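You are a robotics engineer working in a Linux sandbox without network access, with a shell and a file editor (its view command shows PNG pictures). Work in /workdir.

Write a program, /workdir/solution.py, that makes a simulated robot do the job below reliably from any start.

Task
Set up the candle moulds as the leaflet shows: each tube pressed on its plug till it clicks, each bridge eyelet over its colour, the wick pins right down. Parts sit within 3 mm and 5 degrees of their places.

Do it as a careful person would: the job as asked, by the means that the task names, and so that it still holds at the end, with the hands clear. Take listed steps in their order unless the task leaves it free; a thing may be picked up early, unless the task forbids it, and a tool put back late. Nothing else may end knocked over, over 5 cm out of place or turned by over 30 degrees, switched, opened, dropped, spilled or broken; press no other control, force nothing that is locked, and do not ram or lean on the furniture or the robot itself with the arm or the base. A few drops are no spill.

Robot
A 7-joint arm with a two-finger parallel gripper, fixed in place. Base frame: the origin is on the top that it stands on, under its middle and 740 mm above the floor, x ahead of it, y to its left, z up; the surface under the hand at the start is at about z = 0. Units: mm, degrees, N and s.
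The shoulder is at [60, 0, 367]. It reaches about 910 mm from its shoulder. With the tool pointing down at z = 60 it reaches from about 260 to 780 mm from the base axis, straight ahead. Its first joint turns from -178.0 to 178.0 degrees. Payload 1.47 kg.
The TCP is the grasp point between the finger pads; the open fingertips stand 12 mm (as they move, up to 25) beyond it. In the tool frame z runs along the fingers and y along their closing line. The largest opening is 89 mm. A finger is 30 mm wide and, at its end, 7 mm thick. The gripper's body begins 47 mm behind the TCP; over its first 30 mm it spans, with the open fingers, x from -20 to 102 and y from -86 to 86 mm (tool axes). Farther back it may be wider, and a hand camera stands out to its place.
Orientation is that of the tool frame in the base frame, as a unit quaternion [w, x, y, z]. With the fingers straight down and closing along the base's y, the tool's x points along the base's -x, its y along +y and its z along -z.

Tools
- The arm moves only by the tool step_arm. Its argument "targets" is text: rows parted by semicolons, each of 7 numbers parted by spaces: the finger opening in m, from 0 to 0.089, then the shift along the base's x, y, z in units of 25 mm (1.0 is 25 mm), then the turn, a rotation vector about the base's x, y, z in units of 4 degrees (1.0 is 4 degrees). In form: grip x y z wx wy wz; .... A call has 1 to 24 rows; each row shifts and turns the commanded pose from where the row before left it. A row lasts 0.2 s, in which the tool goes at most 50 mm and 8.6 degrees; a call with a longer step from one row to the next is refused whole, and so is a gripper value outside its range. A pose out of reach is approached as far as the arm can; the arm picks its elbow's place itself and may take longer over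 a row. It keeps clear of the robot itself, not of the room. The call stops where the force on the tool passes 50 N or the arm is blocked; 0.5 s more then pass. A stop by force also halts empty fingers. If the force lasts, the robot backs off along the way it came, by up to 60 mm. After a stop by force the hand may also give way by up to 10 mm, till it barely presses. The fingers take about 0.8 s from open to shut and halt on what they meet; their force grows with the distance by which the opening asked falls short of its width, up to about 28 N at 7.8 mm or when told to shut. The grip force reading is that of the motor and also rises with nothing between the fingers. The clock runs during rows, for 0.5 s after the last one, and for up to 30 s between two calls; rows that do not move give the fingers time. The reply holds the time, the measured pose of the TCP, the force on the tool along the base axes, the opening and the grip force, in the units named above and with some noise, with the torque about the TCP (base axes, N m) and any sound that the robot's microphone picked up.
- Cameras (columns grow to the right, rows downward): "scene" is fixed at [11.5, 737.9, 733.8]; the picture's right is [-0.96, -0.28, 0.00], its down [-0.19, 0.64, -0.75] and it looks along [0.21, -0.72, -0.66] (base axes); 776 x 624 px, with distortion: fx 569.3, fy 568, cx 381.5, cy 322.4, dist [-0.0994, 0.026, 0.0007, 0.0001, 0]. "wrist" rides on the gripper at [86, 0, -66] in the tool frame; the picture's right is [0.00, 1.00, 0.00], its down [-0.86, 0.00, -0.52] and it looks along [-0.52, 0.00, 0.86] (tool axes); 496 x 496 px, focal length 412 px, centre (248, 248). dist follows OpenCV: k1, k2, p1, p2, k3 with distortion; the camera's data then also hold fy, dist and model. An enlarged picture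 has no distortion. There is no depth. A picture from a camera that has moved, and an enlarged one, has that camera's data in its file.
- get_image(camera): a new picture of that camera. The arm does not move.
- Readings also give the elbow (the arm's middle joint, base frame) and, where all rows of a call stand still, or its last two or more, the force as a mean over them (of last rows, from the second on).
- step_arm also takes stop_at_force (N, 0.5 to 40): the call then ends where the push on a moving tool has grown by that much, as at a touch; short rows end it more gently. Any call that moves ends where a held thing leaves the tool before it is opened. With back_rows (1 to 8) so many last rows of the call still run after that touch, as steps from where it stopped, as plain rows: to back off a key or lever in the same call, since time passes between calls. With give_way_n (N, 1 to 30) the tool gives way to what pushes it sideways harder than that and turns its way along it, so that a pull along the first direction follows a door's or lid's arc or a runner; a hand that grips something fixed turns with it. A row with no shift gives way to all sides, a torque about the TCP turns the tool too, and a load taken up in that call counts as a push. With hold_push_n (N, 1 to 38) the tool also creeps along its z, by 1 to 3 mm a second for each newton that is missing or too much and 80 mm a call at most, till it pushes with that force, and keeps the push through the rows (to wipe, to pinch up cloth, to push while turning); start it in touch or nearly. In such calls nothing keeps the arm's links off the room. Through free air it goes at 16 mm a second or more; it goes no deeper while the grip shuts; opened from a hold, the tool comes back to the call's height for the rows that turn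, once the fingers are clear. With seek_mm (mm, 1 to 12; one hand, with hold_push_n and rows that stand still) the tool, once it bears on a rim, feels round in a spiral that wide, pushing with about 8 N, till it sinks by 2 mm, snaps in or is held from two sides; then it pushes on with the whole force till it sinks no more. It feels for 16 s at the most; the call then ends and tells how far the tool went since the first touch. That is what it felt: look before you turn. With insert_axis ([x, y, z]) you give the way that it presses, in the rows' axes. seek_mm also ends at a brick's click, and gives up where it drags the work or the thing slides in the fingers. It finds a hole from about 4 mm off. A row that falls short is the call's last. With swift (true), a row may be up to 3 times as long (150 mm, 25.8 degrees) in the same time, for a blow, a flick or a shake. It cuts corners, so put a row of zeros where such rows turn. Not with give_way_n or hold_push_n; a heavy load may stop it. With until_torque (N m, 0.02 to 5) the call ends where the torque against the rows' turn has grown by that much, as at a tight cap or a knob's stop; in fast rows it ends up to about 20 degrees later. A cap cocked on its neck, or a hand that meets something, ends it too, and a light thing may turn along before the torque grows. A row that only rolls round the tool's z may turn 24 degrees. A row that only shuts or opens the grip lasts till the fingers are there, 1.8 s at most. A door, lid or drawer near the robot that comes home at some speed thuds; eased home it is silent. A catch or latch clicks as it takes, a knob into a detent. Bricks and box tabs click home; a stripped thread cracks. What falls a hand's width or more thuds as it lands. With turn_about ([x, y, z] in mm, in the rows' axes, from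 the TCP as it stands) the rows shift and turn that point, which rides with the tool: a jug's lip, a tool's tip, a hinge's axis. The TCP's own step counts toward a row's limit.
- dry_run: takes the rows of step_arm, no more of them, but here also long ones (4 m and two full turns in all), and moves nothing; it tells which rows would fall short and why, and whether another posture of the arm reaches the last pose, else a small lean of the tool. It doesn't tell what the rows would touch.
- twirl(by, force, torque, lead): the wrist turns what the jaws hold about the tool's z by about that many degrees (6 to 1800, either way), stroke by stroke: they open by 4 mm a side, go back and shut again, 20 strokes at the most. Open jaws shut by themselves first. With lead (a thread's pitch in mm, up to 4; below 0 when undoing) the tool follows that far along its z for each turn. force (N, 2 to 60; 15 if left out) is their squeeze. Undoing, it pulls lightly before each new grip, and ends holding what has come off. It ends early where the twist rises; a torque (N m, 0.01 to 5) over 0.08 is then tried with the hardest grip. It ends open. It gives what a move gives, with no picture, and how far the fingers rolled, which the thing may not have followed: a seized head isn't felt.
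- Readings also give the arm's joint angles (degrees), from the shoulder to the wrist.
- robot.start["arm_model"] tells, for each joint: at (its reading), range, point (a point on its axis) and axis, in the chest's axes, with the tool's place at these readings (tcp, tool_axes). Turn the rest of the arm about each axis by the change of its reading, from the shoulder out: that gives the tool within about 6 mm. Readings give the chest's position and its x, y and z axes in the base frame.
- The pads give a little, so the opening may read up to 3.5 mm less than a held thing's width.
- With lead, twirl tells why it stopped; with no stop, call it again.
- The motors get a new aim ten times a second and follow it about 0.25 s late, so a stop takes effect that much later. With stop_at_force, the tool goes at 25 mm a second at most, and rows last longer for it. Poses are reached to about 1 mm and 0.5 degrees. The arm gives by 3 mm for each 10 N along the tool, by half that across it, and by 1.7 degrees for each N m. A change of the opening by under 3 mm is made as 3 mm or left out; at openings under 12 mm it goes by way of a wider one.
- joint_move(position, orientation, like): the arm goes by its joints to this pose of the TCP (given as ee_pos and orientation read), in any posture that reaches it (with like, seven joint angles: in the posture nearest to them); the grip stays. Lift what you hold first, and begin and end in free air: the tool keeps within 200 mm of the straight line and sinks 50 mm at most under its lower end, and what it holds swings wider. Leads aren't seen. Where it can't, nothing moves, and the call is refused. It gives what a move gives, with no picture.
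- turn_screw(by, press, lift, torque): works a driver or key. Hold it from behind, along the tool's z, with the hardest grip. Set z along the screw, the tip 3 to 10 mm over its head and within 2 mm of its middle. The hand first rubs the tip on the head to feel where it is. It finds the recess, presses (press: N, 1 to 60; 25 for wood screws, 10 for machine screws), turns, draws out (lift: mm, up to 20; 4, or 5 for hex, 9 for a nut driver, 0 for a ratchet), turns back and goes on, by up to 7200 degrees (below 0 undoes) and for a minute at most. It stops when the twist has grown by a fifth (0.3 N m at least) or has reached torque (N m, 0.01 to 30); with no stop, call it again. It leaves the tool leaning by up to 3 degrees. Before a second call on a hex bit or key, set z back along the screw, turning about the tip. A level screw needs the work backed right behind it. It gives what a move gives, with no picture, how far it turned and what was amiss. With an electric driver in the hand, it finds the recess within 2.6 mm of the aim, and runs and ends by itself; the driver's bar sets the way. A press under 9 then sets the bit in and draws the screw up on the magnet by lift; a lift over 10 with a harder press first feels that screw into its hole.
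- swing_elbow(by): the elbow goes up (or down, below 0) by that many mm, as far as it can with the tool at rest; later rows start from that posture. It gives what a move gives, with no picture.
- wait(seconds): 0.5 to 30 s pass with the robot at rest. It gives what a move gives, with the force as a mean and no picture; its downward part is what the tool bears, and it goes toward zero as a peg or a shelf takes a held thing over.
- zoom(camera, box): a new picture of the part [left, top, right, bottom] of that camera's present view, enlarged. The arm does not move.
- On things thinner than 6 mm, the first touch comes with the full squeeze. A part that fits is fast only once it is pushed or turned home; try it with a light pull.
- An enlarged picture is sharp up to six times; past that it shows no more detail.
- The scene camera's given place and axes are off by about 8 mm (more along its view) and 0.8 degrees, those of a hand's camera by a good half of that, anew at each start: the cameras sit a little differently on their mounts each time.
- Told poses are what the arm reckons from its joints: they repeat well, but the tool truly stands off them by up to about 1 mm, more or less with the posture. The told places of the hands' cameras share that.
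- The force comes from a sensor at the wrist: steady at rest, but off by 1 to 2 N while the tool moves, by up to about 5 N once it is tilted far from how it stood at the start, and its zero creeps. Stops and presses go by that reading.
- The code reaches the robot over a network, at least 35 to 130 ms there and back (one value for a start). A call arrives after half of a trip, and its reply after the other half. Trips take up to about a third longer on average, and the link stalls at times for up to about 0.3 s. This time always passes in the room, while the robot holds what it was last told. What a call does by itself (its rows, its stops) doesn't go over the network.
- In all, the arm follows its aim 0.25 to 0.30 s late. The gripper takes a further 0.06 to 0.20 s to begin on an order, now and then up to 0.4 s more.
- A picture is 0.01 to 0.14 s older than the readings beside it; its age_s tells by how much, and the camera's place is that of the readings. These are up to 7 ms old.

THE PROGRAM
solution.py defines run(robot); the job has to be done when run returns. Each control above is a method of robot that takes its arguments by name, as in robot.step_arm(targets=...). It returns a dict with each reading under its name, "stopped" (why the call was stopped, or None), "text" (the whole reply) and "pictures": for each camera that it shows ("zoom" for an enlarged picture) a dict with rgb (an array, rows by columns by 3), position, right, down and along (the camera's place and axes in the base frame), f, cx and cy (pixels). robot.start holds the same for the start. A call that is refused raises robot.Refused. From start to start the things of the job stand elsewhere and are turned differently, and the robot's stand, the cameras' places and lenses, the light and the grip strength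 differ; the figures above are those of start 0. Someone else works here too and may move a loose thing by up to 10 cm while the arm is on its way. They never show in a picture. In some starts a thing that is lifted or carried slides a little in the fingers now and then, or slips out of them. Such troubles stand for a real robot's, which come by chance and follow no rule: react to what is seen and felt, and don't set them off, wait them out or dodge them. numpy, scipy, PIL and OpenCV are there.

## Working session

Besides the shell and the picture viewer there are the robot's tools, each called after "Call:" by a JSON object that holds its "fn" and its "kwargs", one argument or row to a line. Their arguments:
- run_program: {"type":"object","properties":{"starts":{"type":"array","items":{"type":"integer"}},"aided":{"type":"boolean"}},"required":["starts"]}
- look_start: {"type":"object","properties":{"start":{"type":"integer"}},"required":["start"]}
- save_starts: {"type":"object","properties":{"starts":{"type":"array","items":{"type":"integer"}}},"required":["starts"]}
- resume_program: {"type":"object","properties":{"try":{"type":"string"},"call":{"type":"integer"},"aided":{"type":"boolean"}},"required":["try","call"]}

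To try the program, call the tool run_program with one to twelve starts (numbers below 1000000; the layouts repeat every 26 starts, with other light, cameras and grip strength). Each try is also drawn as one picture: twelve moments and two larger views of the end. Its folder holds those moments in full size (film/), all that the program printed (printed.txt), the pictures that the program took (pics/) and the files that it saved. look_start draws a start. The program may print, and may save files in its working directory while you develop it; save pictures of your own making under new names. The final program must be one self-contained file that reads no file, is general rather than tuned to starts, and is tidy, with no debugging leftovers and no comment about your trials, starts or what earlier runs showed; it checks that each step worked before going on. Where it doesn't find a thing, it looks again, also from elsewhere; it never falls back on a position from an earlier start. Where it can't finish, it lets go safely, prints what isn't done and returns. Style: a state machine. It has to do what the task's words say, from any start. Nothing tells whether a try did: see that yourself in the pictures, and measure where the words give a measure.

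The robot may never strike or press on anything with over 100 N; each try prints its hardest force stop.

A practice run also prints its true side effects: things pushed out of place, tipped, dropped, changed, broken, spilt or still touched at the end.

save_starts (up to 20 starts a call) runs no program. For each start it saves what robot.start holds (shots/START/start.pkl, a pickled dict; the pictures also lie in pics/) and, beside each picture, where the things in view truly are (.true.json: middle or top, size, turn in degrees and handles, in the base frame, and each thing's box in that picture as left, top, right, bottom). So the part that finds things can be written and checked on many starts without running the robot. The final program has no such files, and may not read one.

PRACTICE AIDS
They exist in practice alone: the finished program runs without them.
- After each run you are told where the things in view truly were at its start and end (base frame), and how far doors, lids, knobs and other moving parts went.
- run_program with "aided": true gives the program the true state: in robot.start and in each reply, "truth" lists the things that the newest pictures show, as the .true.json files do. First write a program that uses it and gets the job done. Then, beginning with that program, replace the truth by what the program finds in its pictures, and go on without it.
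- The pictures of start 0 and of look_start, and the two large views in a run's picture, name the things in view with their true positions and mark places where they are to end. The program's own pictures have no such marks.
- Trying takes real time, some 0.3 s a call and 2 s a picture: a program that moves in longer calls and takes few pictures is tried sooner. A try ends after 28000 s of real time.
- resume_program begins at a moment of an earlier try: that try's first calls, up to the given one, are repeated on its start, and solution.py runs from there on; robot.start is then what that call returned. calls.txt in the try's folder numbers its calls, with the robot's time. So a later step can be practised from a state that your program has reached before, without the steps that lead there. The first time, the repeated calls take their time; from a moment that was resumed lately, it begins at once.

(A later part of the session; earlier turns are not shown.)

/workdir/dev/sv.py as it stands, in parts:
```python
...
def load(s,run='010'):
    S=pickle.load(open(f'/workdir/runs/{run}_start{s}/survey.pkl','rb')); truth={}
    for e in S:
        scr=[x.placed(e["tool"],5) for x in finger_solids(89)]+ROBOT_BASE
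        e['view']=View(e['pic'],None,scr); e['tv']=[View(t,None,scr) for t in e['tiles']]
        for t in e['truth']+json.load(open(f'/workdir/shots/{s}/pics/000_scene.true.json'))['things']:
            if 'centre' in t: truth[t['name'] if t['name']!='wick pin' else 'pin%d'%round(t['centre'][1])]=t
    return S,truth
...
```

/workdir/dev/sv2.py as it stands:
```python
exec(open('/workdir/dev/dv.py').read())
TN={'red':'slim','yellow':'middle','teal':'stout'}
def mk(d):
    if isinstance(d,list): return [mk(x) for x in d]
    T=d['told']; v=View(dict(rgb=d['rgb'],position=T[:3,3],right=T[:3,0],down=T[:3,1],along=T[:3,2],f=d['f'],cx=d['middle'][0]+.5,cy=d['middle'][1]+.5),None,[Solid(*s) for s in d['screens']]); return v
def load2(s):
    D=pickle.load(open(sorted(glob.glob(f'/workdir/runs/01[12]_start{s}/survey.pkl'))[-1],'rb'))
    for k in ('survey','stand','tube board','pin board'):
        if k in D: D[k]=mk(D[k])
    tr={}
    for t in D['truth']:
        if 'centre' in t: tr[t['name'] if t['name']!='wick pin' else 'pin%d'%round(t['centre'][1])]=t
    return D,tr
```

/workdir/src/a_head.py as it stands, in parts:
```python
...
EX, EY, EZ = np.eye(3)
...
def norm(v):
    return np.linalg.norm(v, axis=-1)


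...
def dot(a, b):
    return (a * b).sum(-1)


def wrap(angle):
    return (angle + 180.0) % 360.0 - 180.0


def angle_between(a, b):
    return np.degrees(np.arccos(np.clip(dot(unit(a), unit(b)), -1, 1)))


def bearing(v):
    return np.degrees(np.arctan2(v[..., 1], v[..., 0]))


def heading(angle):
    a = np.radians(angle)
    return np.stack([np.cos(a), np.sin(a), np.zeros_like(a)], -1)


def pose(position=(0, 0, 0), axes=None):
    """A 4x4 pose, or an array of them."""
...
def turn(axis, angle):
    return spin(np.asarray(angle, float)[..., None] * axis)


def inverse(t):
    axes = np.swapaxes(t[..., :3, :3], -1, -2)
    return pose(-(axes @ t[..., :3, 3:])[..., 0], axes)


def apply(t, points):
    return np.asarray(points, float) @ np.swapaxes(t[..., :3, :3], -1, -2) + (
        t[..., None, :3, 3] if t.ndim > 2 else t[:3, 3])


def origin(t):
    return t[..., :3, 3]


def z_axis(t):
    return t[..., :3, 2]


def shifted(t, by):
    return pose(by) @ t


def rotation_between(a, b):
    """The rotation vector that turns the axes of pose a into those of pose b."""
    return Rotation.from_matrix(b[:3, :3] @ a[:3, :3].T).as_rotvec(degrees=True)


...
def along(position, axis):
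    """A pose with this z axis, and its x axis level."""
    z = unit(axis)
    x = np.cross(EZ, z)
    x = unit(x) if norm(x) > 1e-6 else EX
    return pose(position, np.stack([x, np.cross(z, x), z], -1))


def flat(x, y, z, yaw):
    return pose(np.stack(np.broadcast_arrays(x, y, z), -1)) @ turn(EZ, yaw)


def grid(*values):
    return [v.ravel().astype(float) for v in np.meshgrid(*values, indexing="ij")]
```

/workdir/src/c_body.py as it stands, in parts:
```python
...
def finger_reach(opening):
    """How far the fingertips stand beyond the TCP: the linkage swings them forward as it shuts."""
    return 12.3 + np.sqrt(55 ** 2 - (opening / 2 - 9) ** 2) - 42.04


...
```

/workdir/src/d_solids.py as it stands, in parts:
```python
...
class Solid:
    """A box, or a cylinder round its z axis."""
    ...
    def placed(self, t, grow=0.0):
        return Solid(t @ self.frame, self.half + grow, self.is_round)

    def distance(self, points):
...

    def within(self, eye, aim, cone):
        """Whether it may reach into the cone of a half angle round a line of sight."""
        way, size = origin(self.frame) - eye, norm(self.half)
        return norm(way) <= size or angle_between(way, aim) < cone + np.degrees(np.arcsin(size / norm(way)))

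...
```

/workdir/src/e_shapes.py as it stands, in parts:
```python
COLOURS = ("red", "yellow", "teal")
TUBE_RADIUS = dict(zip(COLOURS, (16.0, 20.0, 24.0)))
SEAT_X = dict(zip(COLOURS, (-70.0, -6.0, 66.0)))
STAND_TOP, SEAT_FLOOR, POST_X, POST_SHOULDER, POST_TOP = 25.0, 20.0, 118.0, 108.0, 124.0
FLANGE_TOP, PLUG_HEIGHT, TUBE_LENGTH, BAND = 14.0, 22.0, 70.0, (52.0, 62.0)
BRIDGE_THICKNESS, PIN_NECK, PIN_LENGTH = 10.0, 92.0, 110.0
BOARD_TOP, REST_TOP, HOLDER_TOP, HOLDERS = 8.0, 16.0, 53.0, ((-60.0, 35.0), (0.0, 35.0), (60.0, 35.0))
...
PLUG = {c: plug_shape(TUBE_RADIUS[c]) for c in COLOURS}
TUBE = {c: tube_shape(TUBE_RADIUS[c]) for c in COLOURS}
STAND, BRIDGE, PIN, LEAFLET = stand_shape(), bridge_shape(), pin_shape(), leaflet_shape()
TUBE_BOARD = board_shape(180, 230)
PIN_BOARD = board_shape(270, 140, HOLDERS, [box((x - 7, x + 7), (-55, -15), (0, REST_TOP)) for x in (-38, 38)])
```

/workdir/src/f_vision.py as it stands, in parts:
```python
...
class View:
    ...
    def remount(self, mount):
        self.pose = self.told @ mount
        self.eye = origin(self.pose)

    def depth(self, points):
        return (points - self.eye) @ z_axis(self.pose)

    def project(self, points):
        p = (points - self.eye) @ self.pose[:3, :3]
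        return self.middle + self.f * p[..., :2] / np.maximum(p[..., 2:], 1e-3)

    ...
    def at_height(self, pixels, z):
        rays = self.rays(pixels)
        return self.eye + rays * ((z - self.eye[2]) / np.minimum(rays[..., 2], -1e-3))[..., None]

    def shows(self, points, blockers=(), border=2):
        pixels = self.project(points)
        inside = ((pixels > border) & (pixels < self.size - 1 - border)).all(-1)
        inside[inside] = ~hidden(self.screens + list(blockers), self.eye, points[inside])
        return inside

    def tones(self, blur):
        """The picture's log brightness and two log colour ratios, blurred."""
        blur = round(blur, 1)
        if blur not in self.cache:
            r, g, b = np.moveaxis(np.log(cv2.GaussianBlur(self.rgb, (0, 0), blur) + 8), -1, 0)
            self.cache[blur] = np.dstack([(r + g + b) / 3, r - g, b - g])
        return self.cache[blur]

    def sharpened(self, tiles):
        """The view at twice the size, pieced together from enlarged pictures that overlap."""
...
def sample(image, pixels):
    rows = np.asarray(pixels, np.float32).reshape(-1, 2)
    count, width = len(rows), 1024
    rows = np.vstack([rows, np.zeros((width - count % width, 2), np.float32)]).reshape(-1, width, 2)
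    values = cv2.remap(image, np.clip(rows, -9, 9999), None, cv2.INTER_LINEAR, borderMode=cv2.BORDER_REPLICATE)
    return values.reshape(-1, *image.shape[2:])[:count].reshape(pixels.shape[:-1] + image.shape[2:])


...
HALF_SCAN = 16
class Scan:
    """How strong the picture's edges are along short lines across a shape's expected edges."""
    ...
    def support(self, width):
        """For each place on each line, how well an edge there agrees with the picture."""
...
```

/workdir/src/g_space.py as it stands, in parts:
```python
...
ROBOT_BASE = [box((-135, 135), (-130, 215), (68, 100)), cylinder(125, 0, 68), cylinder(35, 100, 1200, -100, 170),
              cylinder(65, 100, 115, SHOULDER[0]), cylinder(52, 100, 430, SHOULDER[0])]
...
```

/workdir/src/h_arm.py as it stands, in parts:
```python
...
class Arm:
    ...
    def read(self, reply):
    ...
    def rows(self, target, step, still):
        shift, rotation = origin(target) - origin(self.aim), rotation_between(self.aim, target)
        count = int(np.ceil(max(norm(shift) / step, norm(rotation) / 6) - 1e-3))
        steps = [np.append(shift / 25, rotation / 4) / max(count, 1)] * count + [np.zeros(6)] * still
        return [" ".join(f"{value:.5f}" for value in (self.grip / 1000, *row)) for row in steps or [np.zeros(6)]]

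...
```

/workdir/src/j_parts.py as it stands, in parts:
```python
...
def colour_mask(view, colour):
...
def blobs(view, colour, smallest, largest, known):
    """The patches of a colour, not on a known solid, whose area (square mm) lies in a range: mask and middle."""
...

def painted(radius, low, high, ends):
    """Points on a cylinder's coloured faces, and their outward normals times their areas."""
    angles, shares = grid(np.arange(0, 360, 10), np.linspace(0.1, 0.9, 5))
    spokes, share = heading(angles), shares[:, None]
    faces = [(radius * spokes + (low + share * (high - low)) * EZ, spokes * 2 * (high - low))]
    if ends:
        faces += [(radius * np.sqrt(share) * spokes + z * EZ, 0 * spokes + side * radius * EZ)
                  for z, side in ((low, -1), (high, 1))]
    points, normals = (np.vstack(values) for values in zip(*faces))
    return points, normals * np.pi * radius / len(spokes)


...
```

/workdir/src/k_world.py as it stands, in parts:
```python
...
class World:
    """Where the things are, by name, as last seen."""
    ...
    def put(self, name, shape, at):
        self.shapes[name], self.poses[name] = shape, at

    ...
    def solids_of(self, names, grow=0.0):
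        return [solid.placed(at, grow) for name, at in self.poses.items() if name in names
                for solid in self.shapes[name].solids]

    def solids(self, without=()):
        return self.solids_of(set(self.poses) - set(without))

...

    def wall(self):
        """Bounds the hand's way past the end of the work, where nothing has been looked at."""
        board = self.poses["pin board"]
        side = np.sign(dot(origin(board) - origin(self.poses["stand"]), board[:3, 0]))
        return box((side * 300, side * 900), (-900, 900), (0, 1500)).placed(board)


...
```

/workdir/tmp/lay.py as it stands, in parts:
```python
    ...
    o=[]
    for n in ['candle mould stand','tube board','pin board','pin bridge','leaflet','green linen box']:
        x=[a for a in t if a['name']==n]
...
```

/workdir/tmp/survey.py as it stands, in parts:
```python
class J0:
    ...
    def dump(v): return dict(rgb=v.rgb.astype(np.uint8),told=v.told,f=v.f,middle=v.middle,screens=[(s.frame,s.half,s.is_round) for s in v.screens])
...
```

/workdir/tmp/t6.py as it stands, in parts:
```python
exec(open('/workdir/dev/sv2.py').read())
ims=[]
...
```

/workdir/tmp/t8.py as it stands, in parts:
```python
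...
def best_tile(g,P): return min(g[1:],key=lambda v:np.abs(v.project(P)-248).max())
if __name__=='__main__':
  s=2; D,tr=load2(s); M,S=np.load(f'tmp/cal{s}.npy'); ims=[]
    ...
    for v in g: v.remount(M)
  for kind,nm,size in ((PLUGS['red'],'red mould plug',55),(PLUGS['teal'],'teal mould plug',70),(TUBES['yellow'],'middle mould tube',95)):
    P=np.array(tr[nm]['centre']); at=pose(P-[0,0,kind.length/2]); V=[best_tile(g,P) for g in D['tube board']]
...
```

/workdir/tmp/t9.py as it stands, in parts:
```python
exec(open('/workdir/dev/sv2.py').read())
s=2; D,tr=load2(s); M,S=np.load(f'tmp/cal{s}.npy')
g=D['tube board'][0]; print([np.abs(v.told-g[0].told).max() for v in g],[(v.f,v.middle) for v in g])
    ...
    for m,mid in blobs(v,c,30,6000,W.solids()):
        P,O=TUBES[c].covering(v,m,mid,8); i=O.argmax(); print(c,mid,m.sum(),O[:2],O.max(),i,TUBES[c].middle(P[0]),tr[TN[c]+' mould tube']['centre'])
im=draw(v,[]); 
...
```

View /workdir/tmp/a.png

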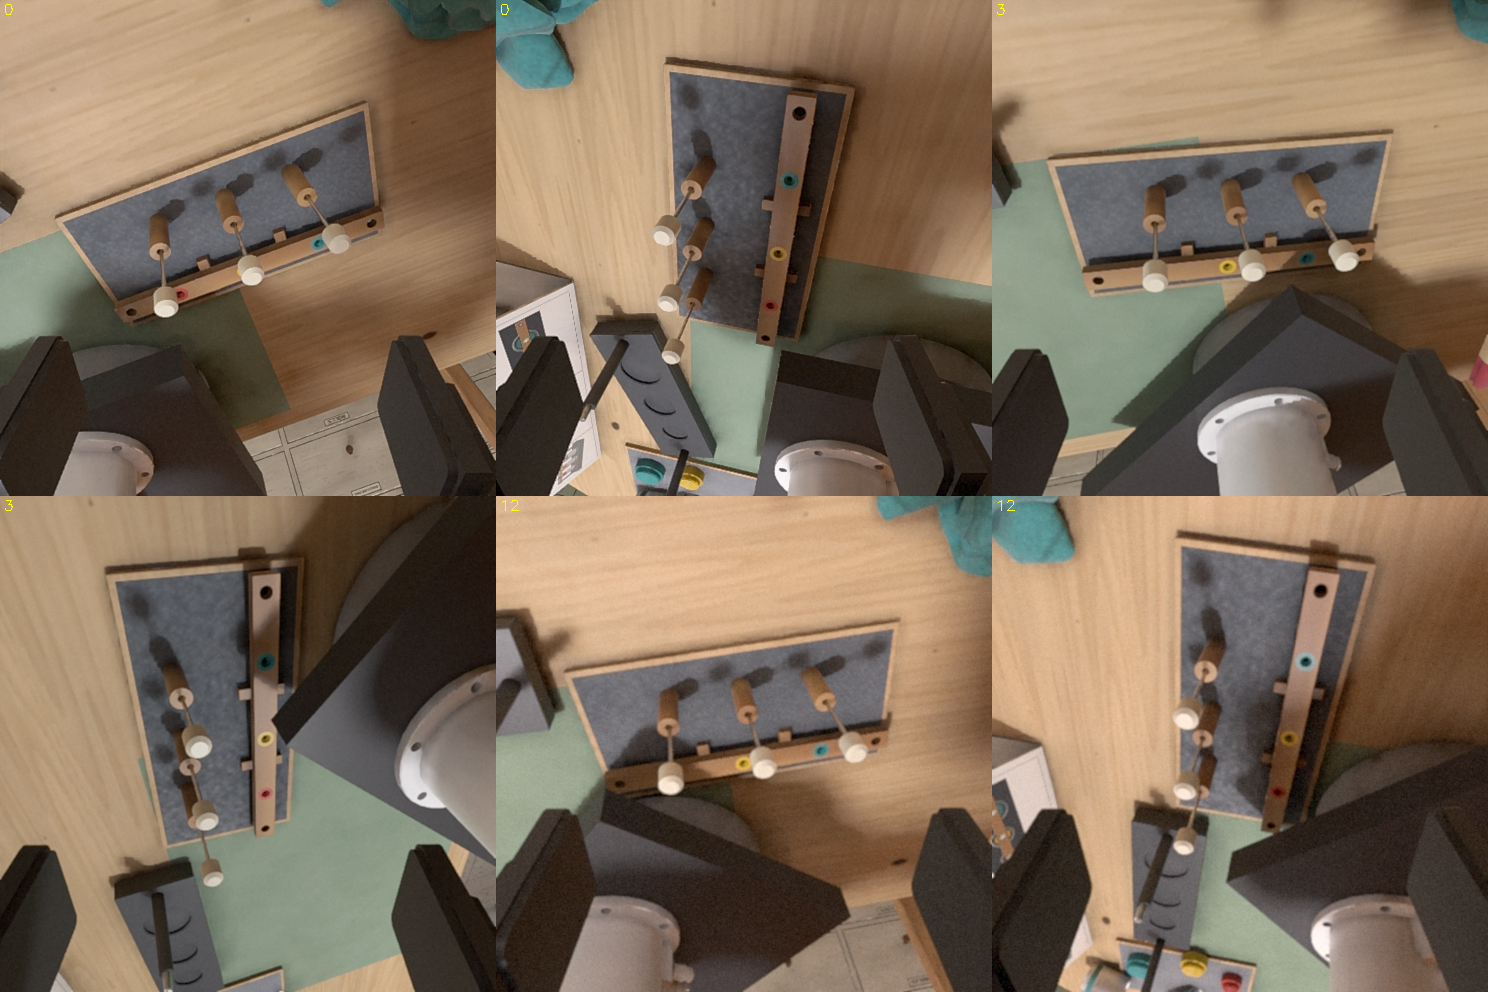

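```bash
cd /workdir && python - <<'E'
s=open('src/j_parts.py').read()
i=s.index('def painted')
s=s[:i]+'''def painted_side(radius, low, high):
    """Points on a cylinder's side, and their outward normals times the areas they stand for."""
    angles, shares = grid(np.arange(0, 360, 10), np.linspace(0.1, 0.9, 5))
    points = radius * heading(angles) + (low + shares[:, None] * (high - low)) * EZ
    return np.stack([points, heading(angles) * 2 * np.pi * radius * (high - low) / len(angles)])


def painted_end(inner, outer, middle, normal):
    """The same for a flat ring."""
    angles, shares = grid(np.arange(0, 360, 15), np.linspace(0.15, 0.85, 4))
    points = middle + np.sqrt(inner ** 2 + shares[:, None] * (outer ** 2 - inner ** 2)) * heading(angles)
    return np.stack([points, 0 * points + normal * np.pi * (outer ** 2 - inner ** 2) / len(angles)])


def painted_drum(radius, low, high):
    return np.hstack([painted_side(radius, low, high), painted_end(0, radius, low * EZ, -EZ),
                      painted_end(0, radius, high * EZ, EZ)])


def seen_paint(paint, poses, view):
    """For each pose, the painted points, and how many square pixels each stands for."""
    points, normals = apply(poses, paint[0]), paint[1] @ np.swapaxes(poses[:, :3, :3], 1, 2)
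    return points, np.maximum(dot(normals, view.eye - points), 0) * view.f ** 2 / view.depth(points).clip(1) ** 3


def evidence(shape, at, views, blockers, tolerance):
    """The number of a shape's edge points that lie near a seen edge, less a price for each that should."""
    total = 0.0
    for view in views:
        scan = Scan(view, shape, at, 4 * tolerance, blockers)
        if scan.count:
            total += (scan.support(tolerance * scan.per_mm / scan.step)[:, HALF_SCAN] - 0.35).sum()
    return total


def grasps(width, tilts, anchors, insets, offsets, face, wanted):
    """Tool poses in a part's frame that close along its y axis, and a cost for each.

    An anchor on the part lies on the pad, at an inset from its tip and an offset from its middle.
    face holds points at which the pads can touch; the wanted number of them should lie on the pad.
    """
    tip = finger_reach(width)
    tools = np.array([pose(anchor) @ turn(EY, 180 + tilt) @ pose((offset, 0, inset - tip))
                      for tilt, anchor, inset, offset in itertools.product(tilts, anchors, insets, offsets)])
    local = apply(inverse(tools), face)
    touching = ((np.abs(local[..., 0]) < 13.5) & (local[..., 2] < tip) & (local[..., 2] > tip - 30)).sum(1)
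    costs = 2 * np.maximum(1, wanted / touching.clip(1)) ** 2 + angle_between(z_axis(tools), -EZ) / 15
    usable = touching > 0.5 * wanted
    return tools[usable], costs[usable] + np.abs(local[usable].mean(1)[:, 0]) / 12


def axis_points(low, high):
    return np.arange(low + 0.25, high, 0.5)[:, None] * EZ


class Part:
    """A loose part that is round about its z axis.

    home is its place in the stand's frame, and drop how far above that it begins its way in.
    """

    spins = np.arange(0, 360, 15.0)
    sway = 5.0

    def __init__(self, name, colour, shape, paints, width, length, home, drop):
        self.name, self.colour, self.shape, self.paints = name, colour, shape, paints
        self.width, self.length, self.home, self.drop = width, length, pose(home), drop
        self.outline = np.vstack([solid.outline() for solid in shape.solids])

    def middle(self, at):
        return origin(at) + z_axis(at) * self.length / 2

    def apart(self, a, b):
        """How far two poses differ: the shift of the middle and the turn."""
        return np.array([norm(self.middle(a) - self.middle(b)), angle_between(z_axis(a), z_axis(b))])

    def resting(self, axes):
        """Poses with these z axes, centred over the origin, that touch the floor at height zero."""
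        poses = np.array([along((0, 0, 0), axis) @ pose((0, 0, -self.length / 2)) for axis in axes])
        return shifted(poses, -apply(poses, self.outline)[..., 2].min(1)[:, None] * EZ)

    def lying(self, step):
        return self.resting(heading(np.arange(0, 360, step)))

    def rests(self):
        """The ways in which it may be found."""
        return np.concatenate([self.resting([EZ, -EZ]), self.lying(7.5)])

    def parkings(self):
        """The ways in which it can be set aside, the better first."""
        return [self.resting([EZ]), self.lying(45)]

    def colour_share(self, poses, views, blockers=()):
        """For each pose, how much of what should be coloured is."""
        right, total = 0, 1e-3
        for view, (colour, paint) in itertools.product(views, self.paints.items()):
            points, areas = seen_paint(paint, poses, view)
            areas = areas * view.shows(points, blockers) / view.f ** 2 * 1e5
            right = right + dot(areas, sample(colour_mask(view, colour), view.project(points)))
            total = total + areas.sum(1)
        return right / total

    def covering(self, view, mask, middle, floor):
        """Resting poses whose coloured faces would cover a blob."""
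        paint, = self.paints.values()
        poses = shifted(self.rests(), floor * EZ + view.at_height(middle, floor + 20) * [1, 1, 0])
        for _ in range(2):
            points, areas = seen_paint(paint, poses, view)
            centres = (points * areas[..., None]).sum(1) / areas.sum(1)[:, None].clip(1e-6)
            poses = shifted(poses, view.at_height(middle, centres[:, 2]) - centres)
        points, areas = seen_paint(paint, poses, view)
        areas = areas * view.shows(points)
        both = dot(areas, sample(mask, view.project(points)))
        overlaps = both / (areas.sum(1) + mask.sum() - both)
        return poses[overlaps > max(0.25, 0.6 * overlaps.max())]

    def patches(self, view, world):
        """The blobs in a view that may belong to it."""
        colour, = self.paints
        return blobs(view, colour, self.width, 3 * self.width ** 2, world.coloured(colour, self.name))

    def guesses(self, views, world):
        return [at for view in views for mask, middle in self.patches(view, world)
                for floor in world.floors(view, middle) for at in self.covering(view, mask, middle, floor)]

    def fit(self, at, views, shift, tilt, blockers=(), reaches=(6.0, 2.5)):
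        frame = pose(self.middle(at), at[:3, :3])
        return fit(self.shape, at, views, [shift] * 3 + [tilt, tilt, 0], frame, blockers, reaches)

    def confirm(self, at, views, shift, tilt, blockers):
        """The pose near a guess at which the views show it; None where they do not."""
        at, agreement = self.fit(at, views, shift, tilt, blockers)
        self.debug = (round(float(agreement), 2), round(float(self.colour_share(at[None], views, blockers)[0]), 2))
        return at if agreement > 0.52 and self.colour_share(at[None], views, blockers)[0] > 0.45 else None

    def recognise(self, views, world):
        """The pose that the views bear out best; None where there is none."""
        blockers, poses = world.solids([self.name]), np.array(self.guesses(views, world))
        if len(poses) == 0:
            return None
        shares = self.colour_share(poses, views, blockers)
        poses = poses[[i for i in np.argsort(-shares)[:90] if shares[i] > 0.25]]
        tried = []
        for at in sorted(poses, key=lambda at: -evidence(self.shape, at, views, blockers, 1.5)):
            if len(tried) < 7 and all((self.apart(at, other) > (6, 4 * self.sway)).any() for other in tried):
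                tried.append(at)
        found = [at for at in (self.confirm(at, views, 3.5, self.sway, blockers) for at in tried) if at is not None]
        return max(found, key=lambda at: evidence(self.shape, at, views, blockers, 0.4), default=None)


class Plug(Part):
    sway = 8.0

    def __init__(self, colour):
        radius = TUBE_RADIUS[colour] + 1.5
        super().__init__(f"{colour} plug", colour, PLUG[colour], {colour: painted_drum(radius - 0.5, 0, 18)},
                         2 * radius, PLUG_HEIGHT, (SEAT_X[colour], 0, SEAT_FLOOR), 40.0)
        self.grasps = grasps(self.width, np.arange(-165, 181, 15), [10.4 * EZ], (3.5, 6.5), (-9, 0, 9),
                             axis_points(0, FLANGE_TOP), 14)

    def rests(self):
        leaning = [EZ + 0.42 * side for side in heading(np.arange(0, 360, 45))]
        return np.concatenate([self.resting([EZ, -EZ] + leaning), self.lying(22.5)])


class Tube(Part):
    def __init__(self, colour):
        radius = TUBE_RADIUS[colour]
        super().__init__(f"{colour} tube", colour, TUBE[colour], {colour: painted_side(radius + 0.3, *BAND)},
                         2 * radius, TUBE_LENGTH, (SEAT_X[colour], 0, SEAT_FLOOR + FLANGE_TOP), 35.0)
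        self.grasps = grasps(self.width, np.arange(-165, 181, 15), [z * EZ for z in (25, 35, 45, 55)], (8, 14), [0],
                             axis_points(0, TUBE_LENGTH), 52)


class Pin(Part):
    sway = 3.0

    def __init__(self, colour):
        tip = POST_SHOULDER + BRIDGE_THICKNESS - PIN_NECK
        super().__init__(f"pin for the {colour} mould", colour, PIN, {"cream": painted_drum(7.5, 94, 109)},
                         15.0, PIN_LENGTH, (SEAT_X[colour], 0, tip), PIN_NECK + 18)
        self.grasps = grasps(self.width, np.arange(-75, 76, 15), [101 * EZ], (4, 6), (-8, 0, 8),
                             axis_points(94.5, 107.5), 22)

    def lying(self, step):
        return self.resting(heading(np.arange(0, 360, step)) + 0.063 * EZ)

    def rests(self):
        return self.lying(4)

    def parkings(self):
        return [self.lying(45)]


class Bridge(Part):
    """The one part that is not round: its x axis runs from the red eyelet to the teal one."""

    spins = np.zeros(1)

    def __init__(self):
        paints = {c: painted_end(4.6, 7.2, np.array([SEAT_X[c], 0, BRIDGE_THICKNESS]), EZ) for c in COLOURS}
        super().__init__("bridge", None, BRIDGE, paints, 20.0, BRIDGE_THICKNESS, (0, 0, POST_SHOULDER), 32.0)
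        x, z = grid(np.arange(-129, 130, 2), np.arange(1, 10, 2))
        tools, costs = grasps(self.width, np.arange(-45, 46, 15), [(x, 0, 5) for x in range(-96, 97, 12)],
                              (3.5, 7), [0], np.column_stack([x, 0 * x, z]), 50)
        self.grasps = np.concatenate([tools, turn(EZ, 180) @ tools]), np.tile(costs, 2)

    def apart(self, a, b):
        return np.array([norm(self.middle(a) - self.middle(b)), norm(rotation_between(a, b))])

    def parkings(self):
        return [turn(EZ, np.arange(0, 360, 30))]

    def patches(self, view, world):
        return [blob for c in COLOURS for blob in blobs(view, c, 25, 400, world.coloured(c, self.name))]

    def guesses(self, views, world):
        """Level poses that put two eyelets on blobs of their colours."""
        spots = [(SEAT_X[c], view.at_height(middle, floor + BRIDGE_THICKNESS)) for view in views for c in COLOURS
                 for _, middle in blobs(view, c, 25, 400, world.coloured(c, self.name))
                 for floor in (0, BOARD_TOP, REST_TOP, STAND_TOP, HOLDER_TOP, POST_SHOULDER - 3, POST_TOP)]
        return [flat(*(a - BRIDGE_THICKNESS * EZ), bearing(b - a)) @ pose((-x_a, 0, 0))
                for (x_a, a), (x_b, b) in itertools.permutations(spots, 2)
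                if x_a < x_b and abs(a[2] - b[2]) < 1 and abs(norm(b - a) - (x_b - x_a)) < 5]

    def fit(self, at, views, shift, tilt, blockers=(), reaches=(6.0, 2.5)):
        frame = pose(self.middle(at), at[:3, :3])
        return fit(self.shape, at, views, [shift] * 3 + [tilt, tilt / 4, tilt / 4], frame, blockers, reaches)
'''
open('src/j_parts.py','w').write(s)

s=open('src/d_solids.py').read()
s=s.replace('''    def within(self, eye''','''    def outline(self):
        """Points on its side faces, about a centimetre apart."""
        x, y, z = (np.linspace(-half, half, int(half / 5) + 2) for half in self.half)
        if self.is_round:
            angles, z = grid(np.linspace(0, 360, 4 * int(self.half[0] / 5 + 1), endpoint=False), z)
            return apply(self.frame, self.half[0] * heading(angles) + z[:, None] * EZ)
        return apply(self.frame, np.column_stack(grid(x, y[[0, -1]], z)))

    def within(self, eye''')
open('src/d_solids.py','w').write(s)

s=open('src/k_world.py').read()
s=s.replace('''    def wall(self):''','''    def coloured(self, colour, without):
        """The solids of the known things that may show a colour."""
        likely = [name for name in self.poses if name.split()[0] in (colour, "leaflet", "bridge") or colour == "cream"
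                  and name.endswith(("mould", "tube"))]
        return self.solids_of(set(likely) - {without}, 2.0)

    def floors(self, view, pixel):
        """The heights of the level faces on which a thing seen at a pixel may rest."""
        slabs = [self.shapes[name].solids[0].placed(self.poses[name]) for name in ("stand", "tube board", "pin board")]
        tops = [(slab, slab.frame[2, 3] + slab.half[2]) for slab in slabs + ROBOT_BASE[:1]]
        return [0.0] + [z for slab, z in tops if slab.distance(view.at_height(pixel, z + 25)) < 55]

    def wall(self):''')
open('src/k_world.py','w').write(s)
E
cat > tmp/t7.py <<'E'
exec(open('/workdir/dev/sv2.py').read())
def load3(s):
    D,tr=load2(s); M,S=np.load(f'tmp/cal{s}.npy')
    for k in ('tube board','stand','pin board'):
        for g in D[k]:
            for v in g: v.remount(M)
        D[k]=[g[0].sharpened(g[1:]) for g in D[k]]
    W=World(); W.put('stand',STAND,S); W.put('leaflet',LEAFLET,D['F']['leaflet']); W.put('tube board',TUBE_BOARD,D['F']['tube board']); W.put('pin board',PIN_BOARD,D['F']['pin board'])
    W.clutter=[Solid(f,h,False) for f,h in D['clutter'][:-1]]
    return D,tr,W
if __name__=='__main__':
  for s in map(int,sys.argv[1:]):
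    t0=time.time(); D,tr,W=load3(s); o='%2d'%s
    for n in ('tube board','pin board'):
        at,a=fit(W.shapes[n],W.poses[n],D[n],(6,6,0,0,0,2),reaches=(14,6,2.5)); W.poses[n]=at
        o+=' %.2f'%a+(' %.1f'%norm(origin(at)[:2]-tr[n]['centre'][:2]) if n in tr else '')
    best=None
    for B in (W.poses['pin board'],W.poses['pin board']@turn(EZ,180)):
        r=[]
        for c,(x,y) in zip(COLOURS,HOLDERS):
            p=Pin(c); at=p.confirm(B@pose((x,y,BOARD_TOP)),D['pin board'],1.5,2,[PIN_BOARD.solids[i].placed(B) for i in (1,2,3)]); r.append((p,at)); o+=' %s'%(p.debug,)
        if best is None or sum(a is not None for _,a in r)>sum(a is not None for _,a in best[1]): best=(B,r)
    W.poses['pin board']=best[0]
    for p,at in best[1]:
        if at is not None: W.put(p.name,PIN,at); o+=' %.1f'%min(norm(p.middle(at)-t['centre']) for n,t in tr.items() if n.startswith('pin') and t['name']=='wick pin')
    o+='\n  '
    for p,nm,k in [(Bridge(),'pin bridge','pin board')]+[(Plug(c),c+' mould plug','tube board') for c in COLOURS]+[(Tube(c),TN[c]+' mould tube','tube board') for c in COLOURS]:
        t=tr.get(nm); at=p.recognise(D[k],W)
        if at is None: o+=' | NONE'; continue
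        W.put(p.name,p.shape,at); p.confirm(at,D[k],1,1,W.solids([p.name]))
        o+=' |%4.1f %3.0f/%2d %s'%(norm(p.middle(at)-t['centre']),angle_between(z_axis(at),EZ),t['tilt'],p.debug[0])
        if nm=='pin bridge': o+=' %s yaw %.1f'%(p.debug[1],wrap(bearing(at[:3,0])-t['yaw']))
    print(o,round(time.time()-t0),flush=True); pickle.dump((W.poses,[(c.frame,c.half) for c in W.clutter]),open(f'tmp/parts{s}.pkl','wb'))
E
python tmp/t7.py 0 2 3 5 10 12 > tmp/o1 & cd /workdir; python tmp/t7.py 13 14 16 21 23 25 > tmp/o2; wait; cat tmp/o1 tmp/o2 | sed 's/, /,/g'
```

```text
 0 0.82 0.5 0.71 0.9 (0.83,0.48) (0.87,0.55) (0.9,0.51) (0.24,0.0) (0.2,0.0) (0.23,0.0) 1.3 1.5 1.2
   | 0.9   1/ 0 0.96 0.85 yaw 0.0 | 1.0  20/19 0.87 | 0.7   1/ 0 0.87 | 0.5   1/ 0 0.86 | 0.7  90/90 0.78 | 0.8   0/ 0 0.88 | 0.4  90/90 0.91 29
 2 0.86 0.4 0.83 0.2 (0.17,0.0) (0.15,0.0) (0.15,0.0) (0.75,0.2) (0.83,0.49) (0.79,0.48) 0.5 0.9
   | 0.4   1/ 0 0.89 0.88 yaw -0.3 | 0.5   0/ 0 0.8 | 0.8   1/ 0 0.82 | 0.5   0/ 0 0.85 | 0.6   0/ 0 0.87 | 0.4   0/ 0 0.83 | 0.3   0/ 0 0.86 28
 3 0.74 0.7 0.78 0.3 (0.88,0.47) (0.87,0.53) (0.77,0.55) (0.2,0.0) (0.18,0.0) (0.1,0.0) 1.3 1.1 0.9
   | 0.9   1/ 0 0.84 0.73 yaw -0.1 | 0.2   1/ 0 0.83 | 0.5   1/ 0 0.85 | 0.8  18/17 0.82 | 0.8  90/90 0.84 | 0.4   0/ 0 0.73 | 0.5   0/ 0 0.79 28
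 5 0.68 0.5 0.62 1.2 (0.7,0.29) (0.63,0.02) (0.69,0.11) (0.19,0.0) (0.17,0.0) (0.09,0.0)
   | 1.7   3/ 0 0.68 0.48 yaw 0.4 | 1.4   0/ 0 0.72 | 1.4   2/ 0 0.75 | 1.0   1/ 0 0.77 | 1.3  90/90 0.63 | 0.4  90/90 0.65 | 0.8  90/90 0.64 32
10 0.81 0.9 0.86 0.9 (0.16,0.0) (0.17,0.0) (0.1,0.0) (0.9,0.36) (0.83,0.55) (0.88,0.58) 1.1 1.2
   | 1.0   0/ 0 0.88 0.92 yaw -0.2 | 0.7   1/ 0 0.77 | 1.2   1/ 0 0.86 | 1.0   0/ 0 0.83 | 0.6   0/ 0 0.84 | 0.6  90/90 0.82 | 0.7   0/ 0 0.87 29
12 0.62 0.2 0.81 1.1 (0.28,0.0) (0.3,0.0) (0.34,0.0) (0.64,0.49) (0.72,0.52) (0.74,0.53) 0.5 0.5 0.6
   | 1.1   1/ 0 0.69 0.65 yaw -0.2 | 1.2   2/ 0 0.73 | 0.8   1/ 0 0.7 | 1.0   1/ 0 0.72 | 0.7  91/90 0.75 | 0.5  90/90 0.73 | 1.1  99/99 0.75 31
13 0.82 1.0 0.78 1.0 (0.14,0.0) (0.15,0.0) (0.13,0.0) (0.92,0.4) (0.92,0.63) (0.86,0.66) 0.6 0.9
   | 0.8   0/ 0 0.89 0.96 yaw 0.5 | 0.4  16/16 0.76 | 0.6   0/ 0 0.88 | 1.1   1/ 0 0.88 | 0.7  90/90 0.84 | 0.5   0/ 0 0.89 | 0.4  90/90 0.9 32
14 0.76 0.4 0.79 0.6 (0.88,0.44) (0.79,0.21) (0.77,0.14) (0.26,0.0) (0.24,0.0) (0.16,0.0)
   | 0.9   1/ 0 0.77 0.67 yaw -0.2 | 1.7  19/19 0.74 | 0.6   1/ 0 0.86 | 0.7   1/ 0 0.9 | 0.8  90/90 0.74 | 0.5  90/90 0.79 | 0.5  90/90 0.88 31
16 0.57 0.4 0.82 0.8 (0.18,0.0) (0.19,0.0) (0.19,0.0) (0.71,0.5) (0.77,0.55) (0.74,0.56) 1.7 0.7 0.7
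   | 1.0   0/ 0 0.93 0.56 yaw -0.9 | 2.6   1/ 0 0.76 | 1.0   1/ 0 0.74 | 2.0   1/ 0 0.68 | 2.7  89/90 0.75 | 1.0  90/90 0.63 | 3.1  90/90 0.78 29
21 0.71 1.1 0.89 0.7 (0.29,0.0) (0.17,0.0) (0.13,0.0) (0.84,0.56) (0.82,0.56) (0.91,0.64) 0.9 0.3 0.8
   | 1.0   0/ 0 0.91 0.92 yaw -0.3 | 0.9   0/ 0 0.79 | 1.3   0/ 0 0.86 | 1.3  14/15 0.8 | 0.2   0/ 0 0.72 | 1.2  90/90 0.66 | 1.6  90/90 0.79 31
23 0.81 0.6 0.92 0.7 (0.19,0.0) (0.18,0.0) (0.18,0.0) (0.86,0.2) (0.84,0.23) (0.85,0.46) 0.8
   | 0.9   0/ 0 0.95 0.76 yaw 0.2 | 0.9   0/ 0 0.86 | 0.6   0/ 0 0.86 | 0.8  12/12 0.78 | 0.9  90/90 0.83 | 0.2   0/ 0 0.77 | 0.3  90/90 0.9 32
25 0.84 1.0 0.77 0.9 (0.24,0.0) (0.2,0.0) (0.14,0.0) (0.91,0.57) (0.91,0.56) (0.88,0.51) 1.2 0.7 1.4
   | 1.2   0/ 0 0.95 0.79 yaw 0.1 | 1.0  28/27 0.81 | 1.0   0/ 0 0.87 | 1.3   1/ 0 0.84 | 0.8  90/90 0.85 | 1.0  90/90 0.82 | 2.9  90/90 0.86 27
```

```bash
cd /workdir && cat > tmp/t10.py <<'E'
exec(open('/workdir/tmp/t7.py').read().split("if __name__")[0])
for s in (0,2,5,12,14,23):
    D,tr,W=load3(s); P=pickle.load(open(f'tmp/parts{s}.pkl','rb'))[0]; p=Pin('red'); rows={'side':[],'top':[],'wood':[]}
    for n,t in tr.items():
        if t['name']!='wick pin': continue
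        at=pose(np.array(t['centre'])-[0,0,55])
        for v in D['pin board']:
            pts,A=(x[0] for x in seen_paint(p.paints['cream'],at[None],v)); T=sample(v.tones(.8),v.project(pts)); top=pts[:,2]-at[2,3]>108.5
            rows['side']+=list(T[(A>.6*A[~top].max())&~top]); rows['top']+=list(T[top&(norm(pts[:,:2]-at[:2,3])<5)])
    for v in D['pin board']:
        T=v.tones(.8).reshape(-1,3)[::50]; rows['wood']+=list(T[(T[:,0]>4.7)&(T[:,1]>0.1)])
    print(s,' '.join(k+str(np.percentile(rows[k],[10,50,90],axis=0).T.round(2).tolist()).replace(', ',' ') for k in rows))
E
python tmp/t10.py
```

```text
0 side[[4.3 4.58 4.89] [0.14 0.23 0.28] [-0.35 -0.29 -0.2]] top[[5.04 5.33 5.39] [0.06 0.07 0.12] [-0.14 -0.1 -0.08]] wood[[4.8 5.01 5.09] [0.17 0.21 0.24] [-0.31 -0.28 -0.19]]
2 side[[4.15 4.54 4.87] [0.11 0.2 0.24] [-0.34 -0.26 -0.16]] top[[5.04 5.16 5.3] [0.01 0.06 0.09] [-0.12 -0.1 -0.04]] wood[[4.77 4.92 5.03] [0.17 0.19 0.21] [-0.3 -0.27 -0.23]]
5 side[[4.31 4.68 4.93] [0.18 0.26 0.31] [-0.38 -0.28 -0.22]] top[[4.65 4.91 5.38] [0.12 0.18 0.28] [-0.27 -0.19 -0.13]] wood[[4.79 4.99 5.17] [0.17 0.25 0.3] [-0.35 -0.31 -0.18]]
12 side[[4.31 4.67 5.11] [0.14 0.26 0.3] [-0.35 -0.29 -0.16]] top[[5.31 5.4 5.48] [0.05 0.1 0.12] [-0.14 -0.12 -0.1]] wood[[4.79 5.07 5.16] [0.19 0.25 0.29] [-0.33 -0.3 -0.18]]
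14 side[[4.34 4.65 4.92] [0.13 0.22 0.28] [-0.38 -0.29 -0.21]] top[[4.59 4.98 5.35] [0.03 0.15 0.27] [-0.28 -0.18 -0.12]] wood[[4.81 5.03 5.18] [0.14 0.21 0.25] [-0.33 -0.3 -0.17]]
23 side[[4.26 4.48 5.05] [0.14 0.26 0.31] [-0.38 -0.3 -0.15]] top[[4.53 5.15 5.32] [0.08 0.13 0.3] [-0.3 -0.13 -0.11]] wood[[4.76 4.93 5.07] [0.13 0.25 0.28] [-0.34 -0.31 -0.11]]
```

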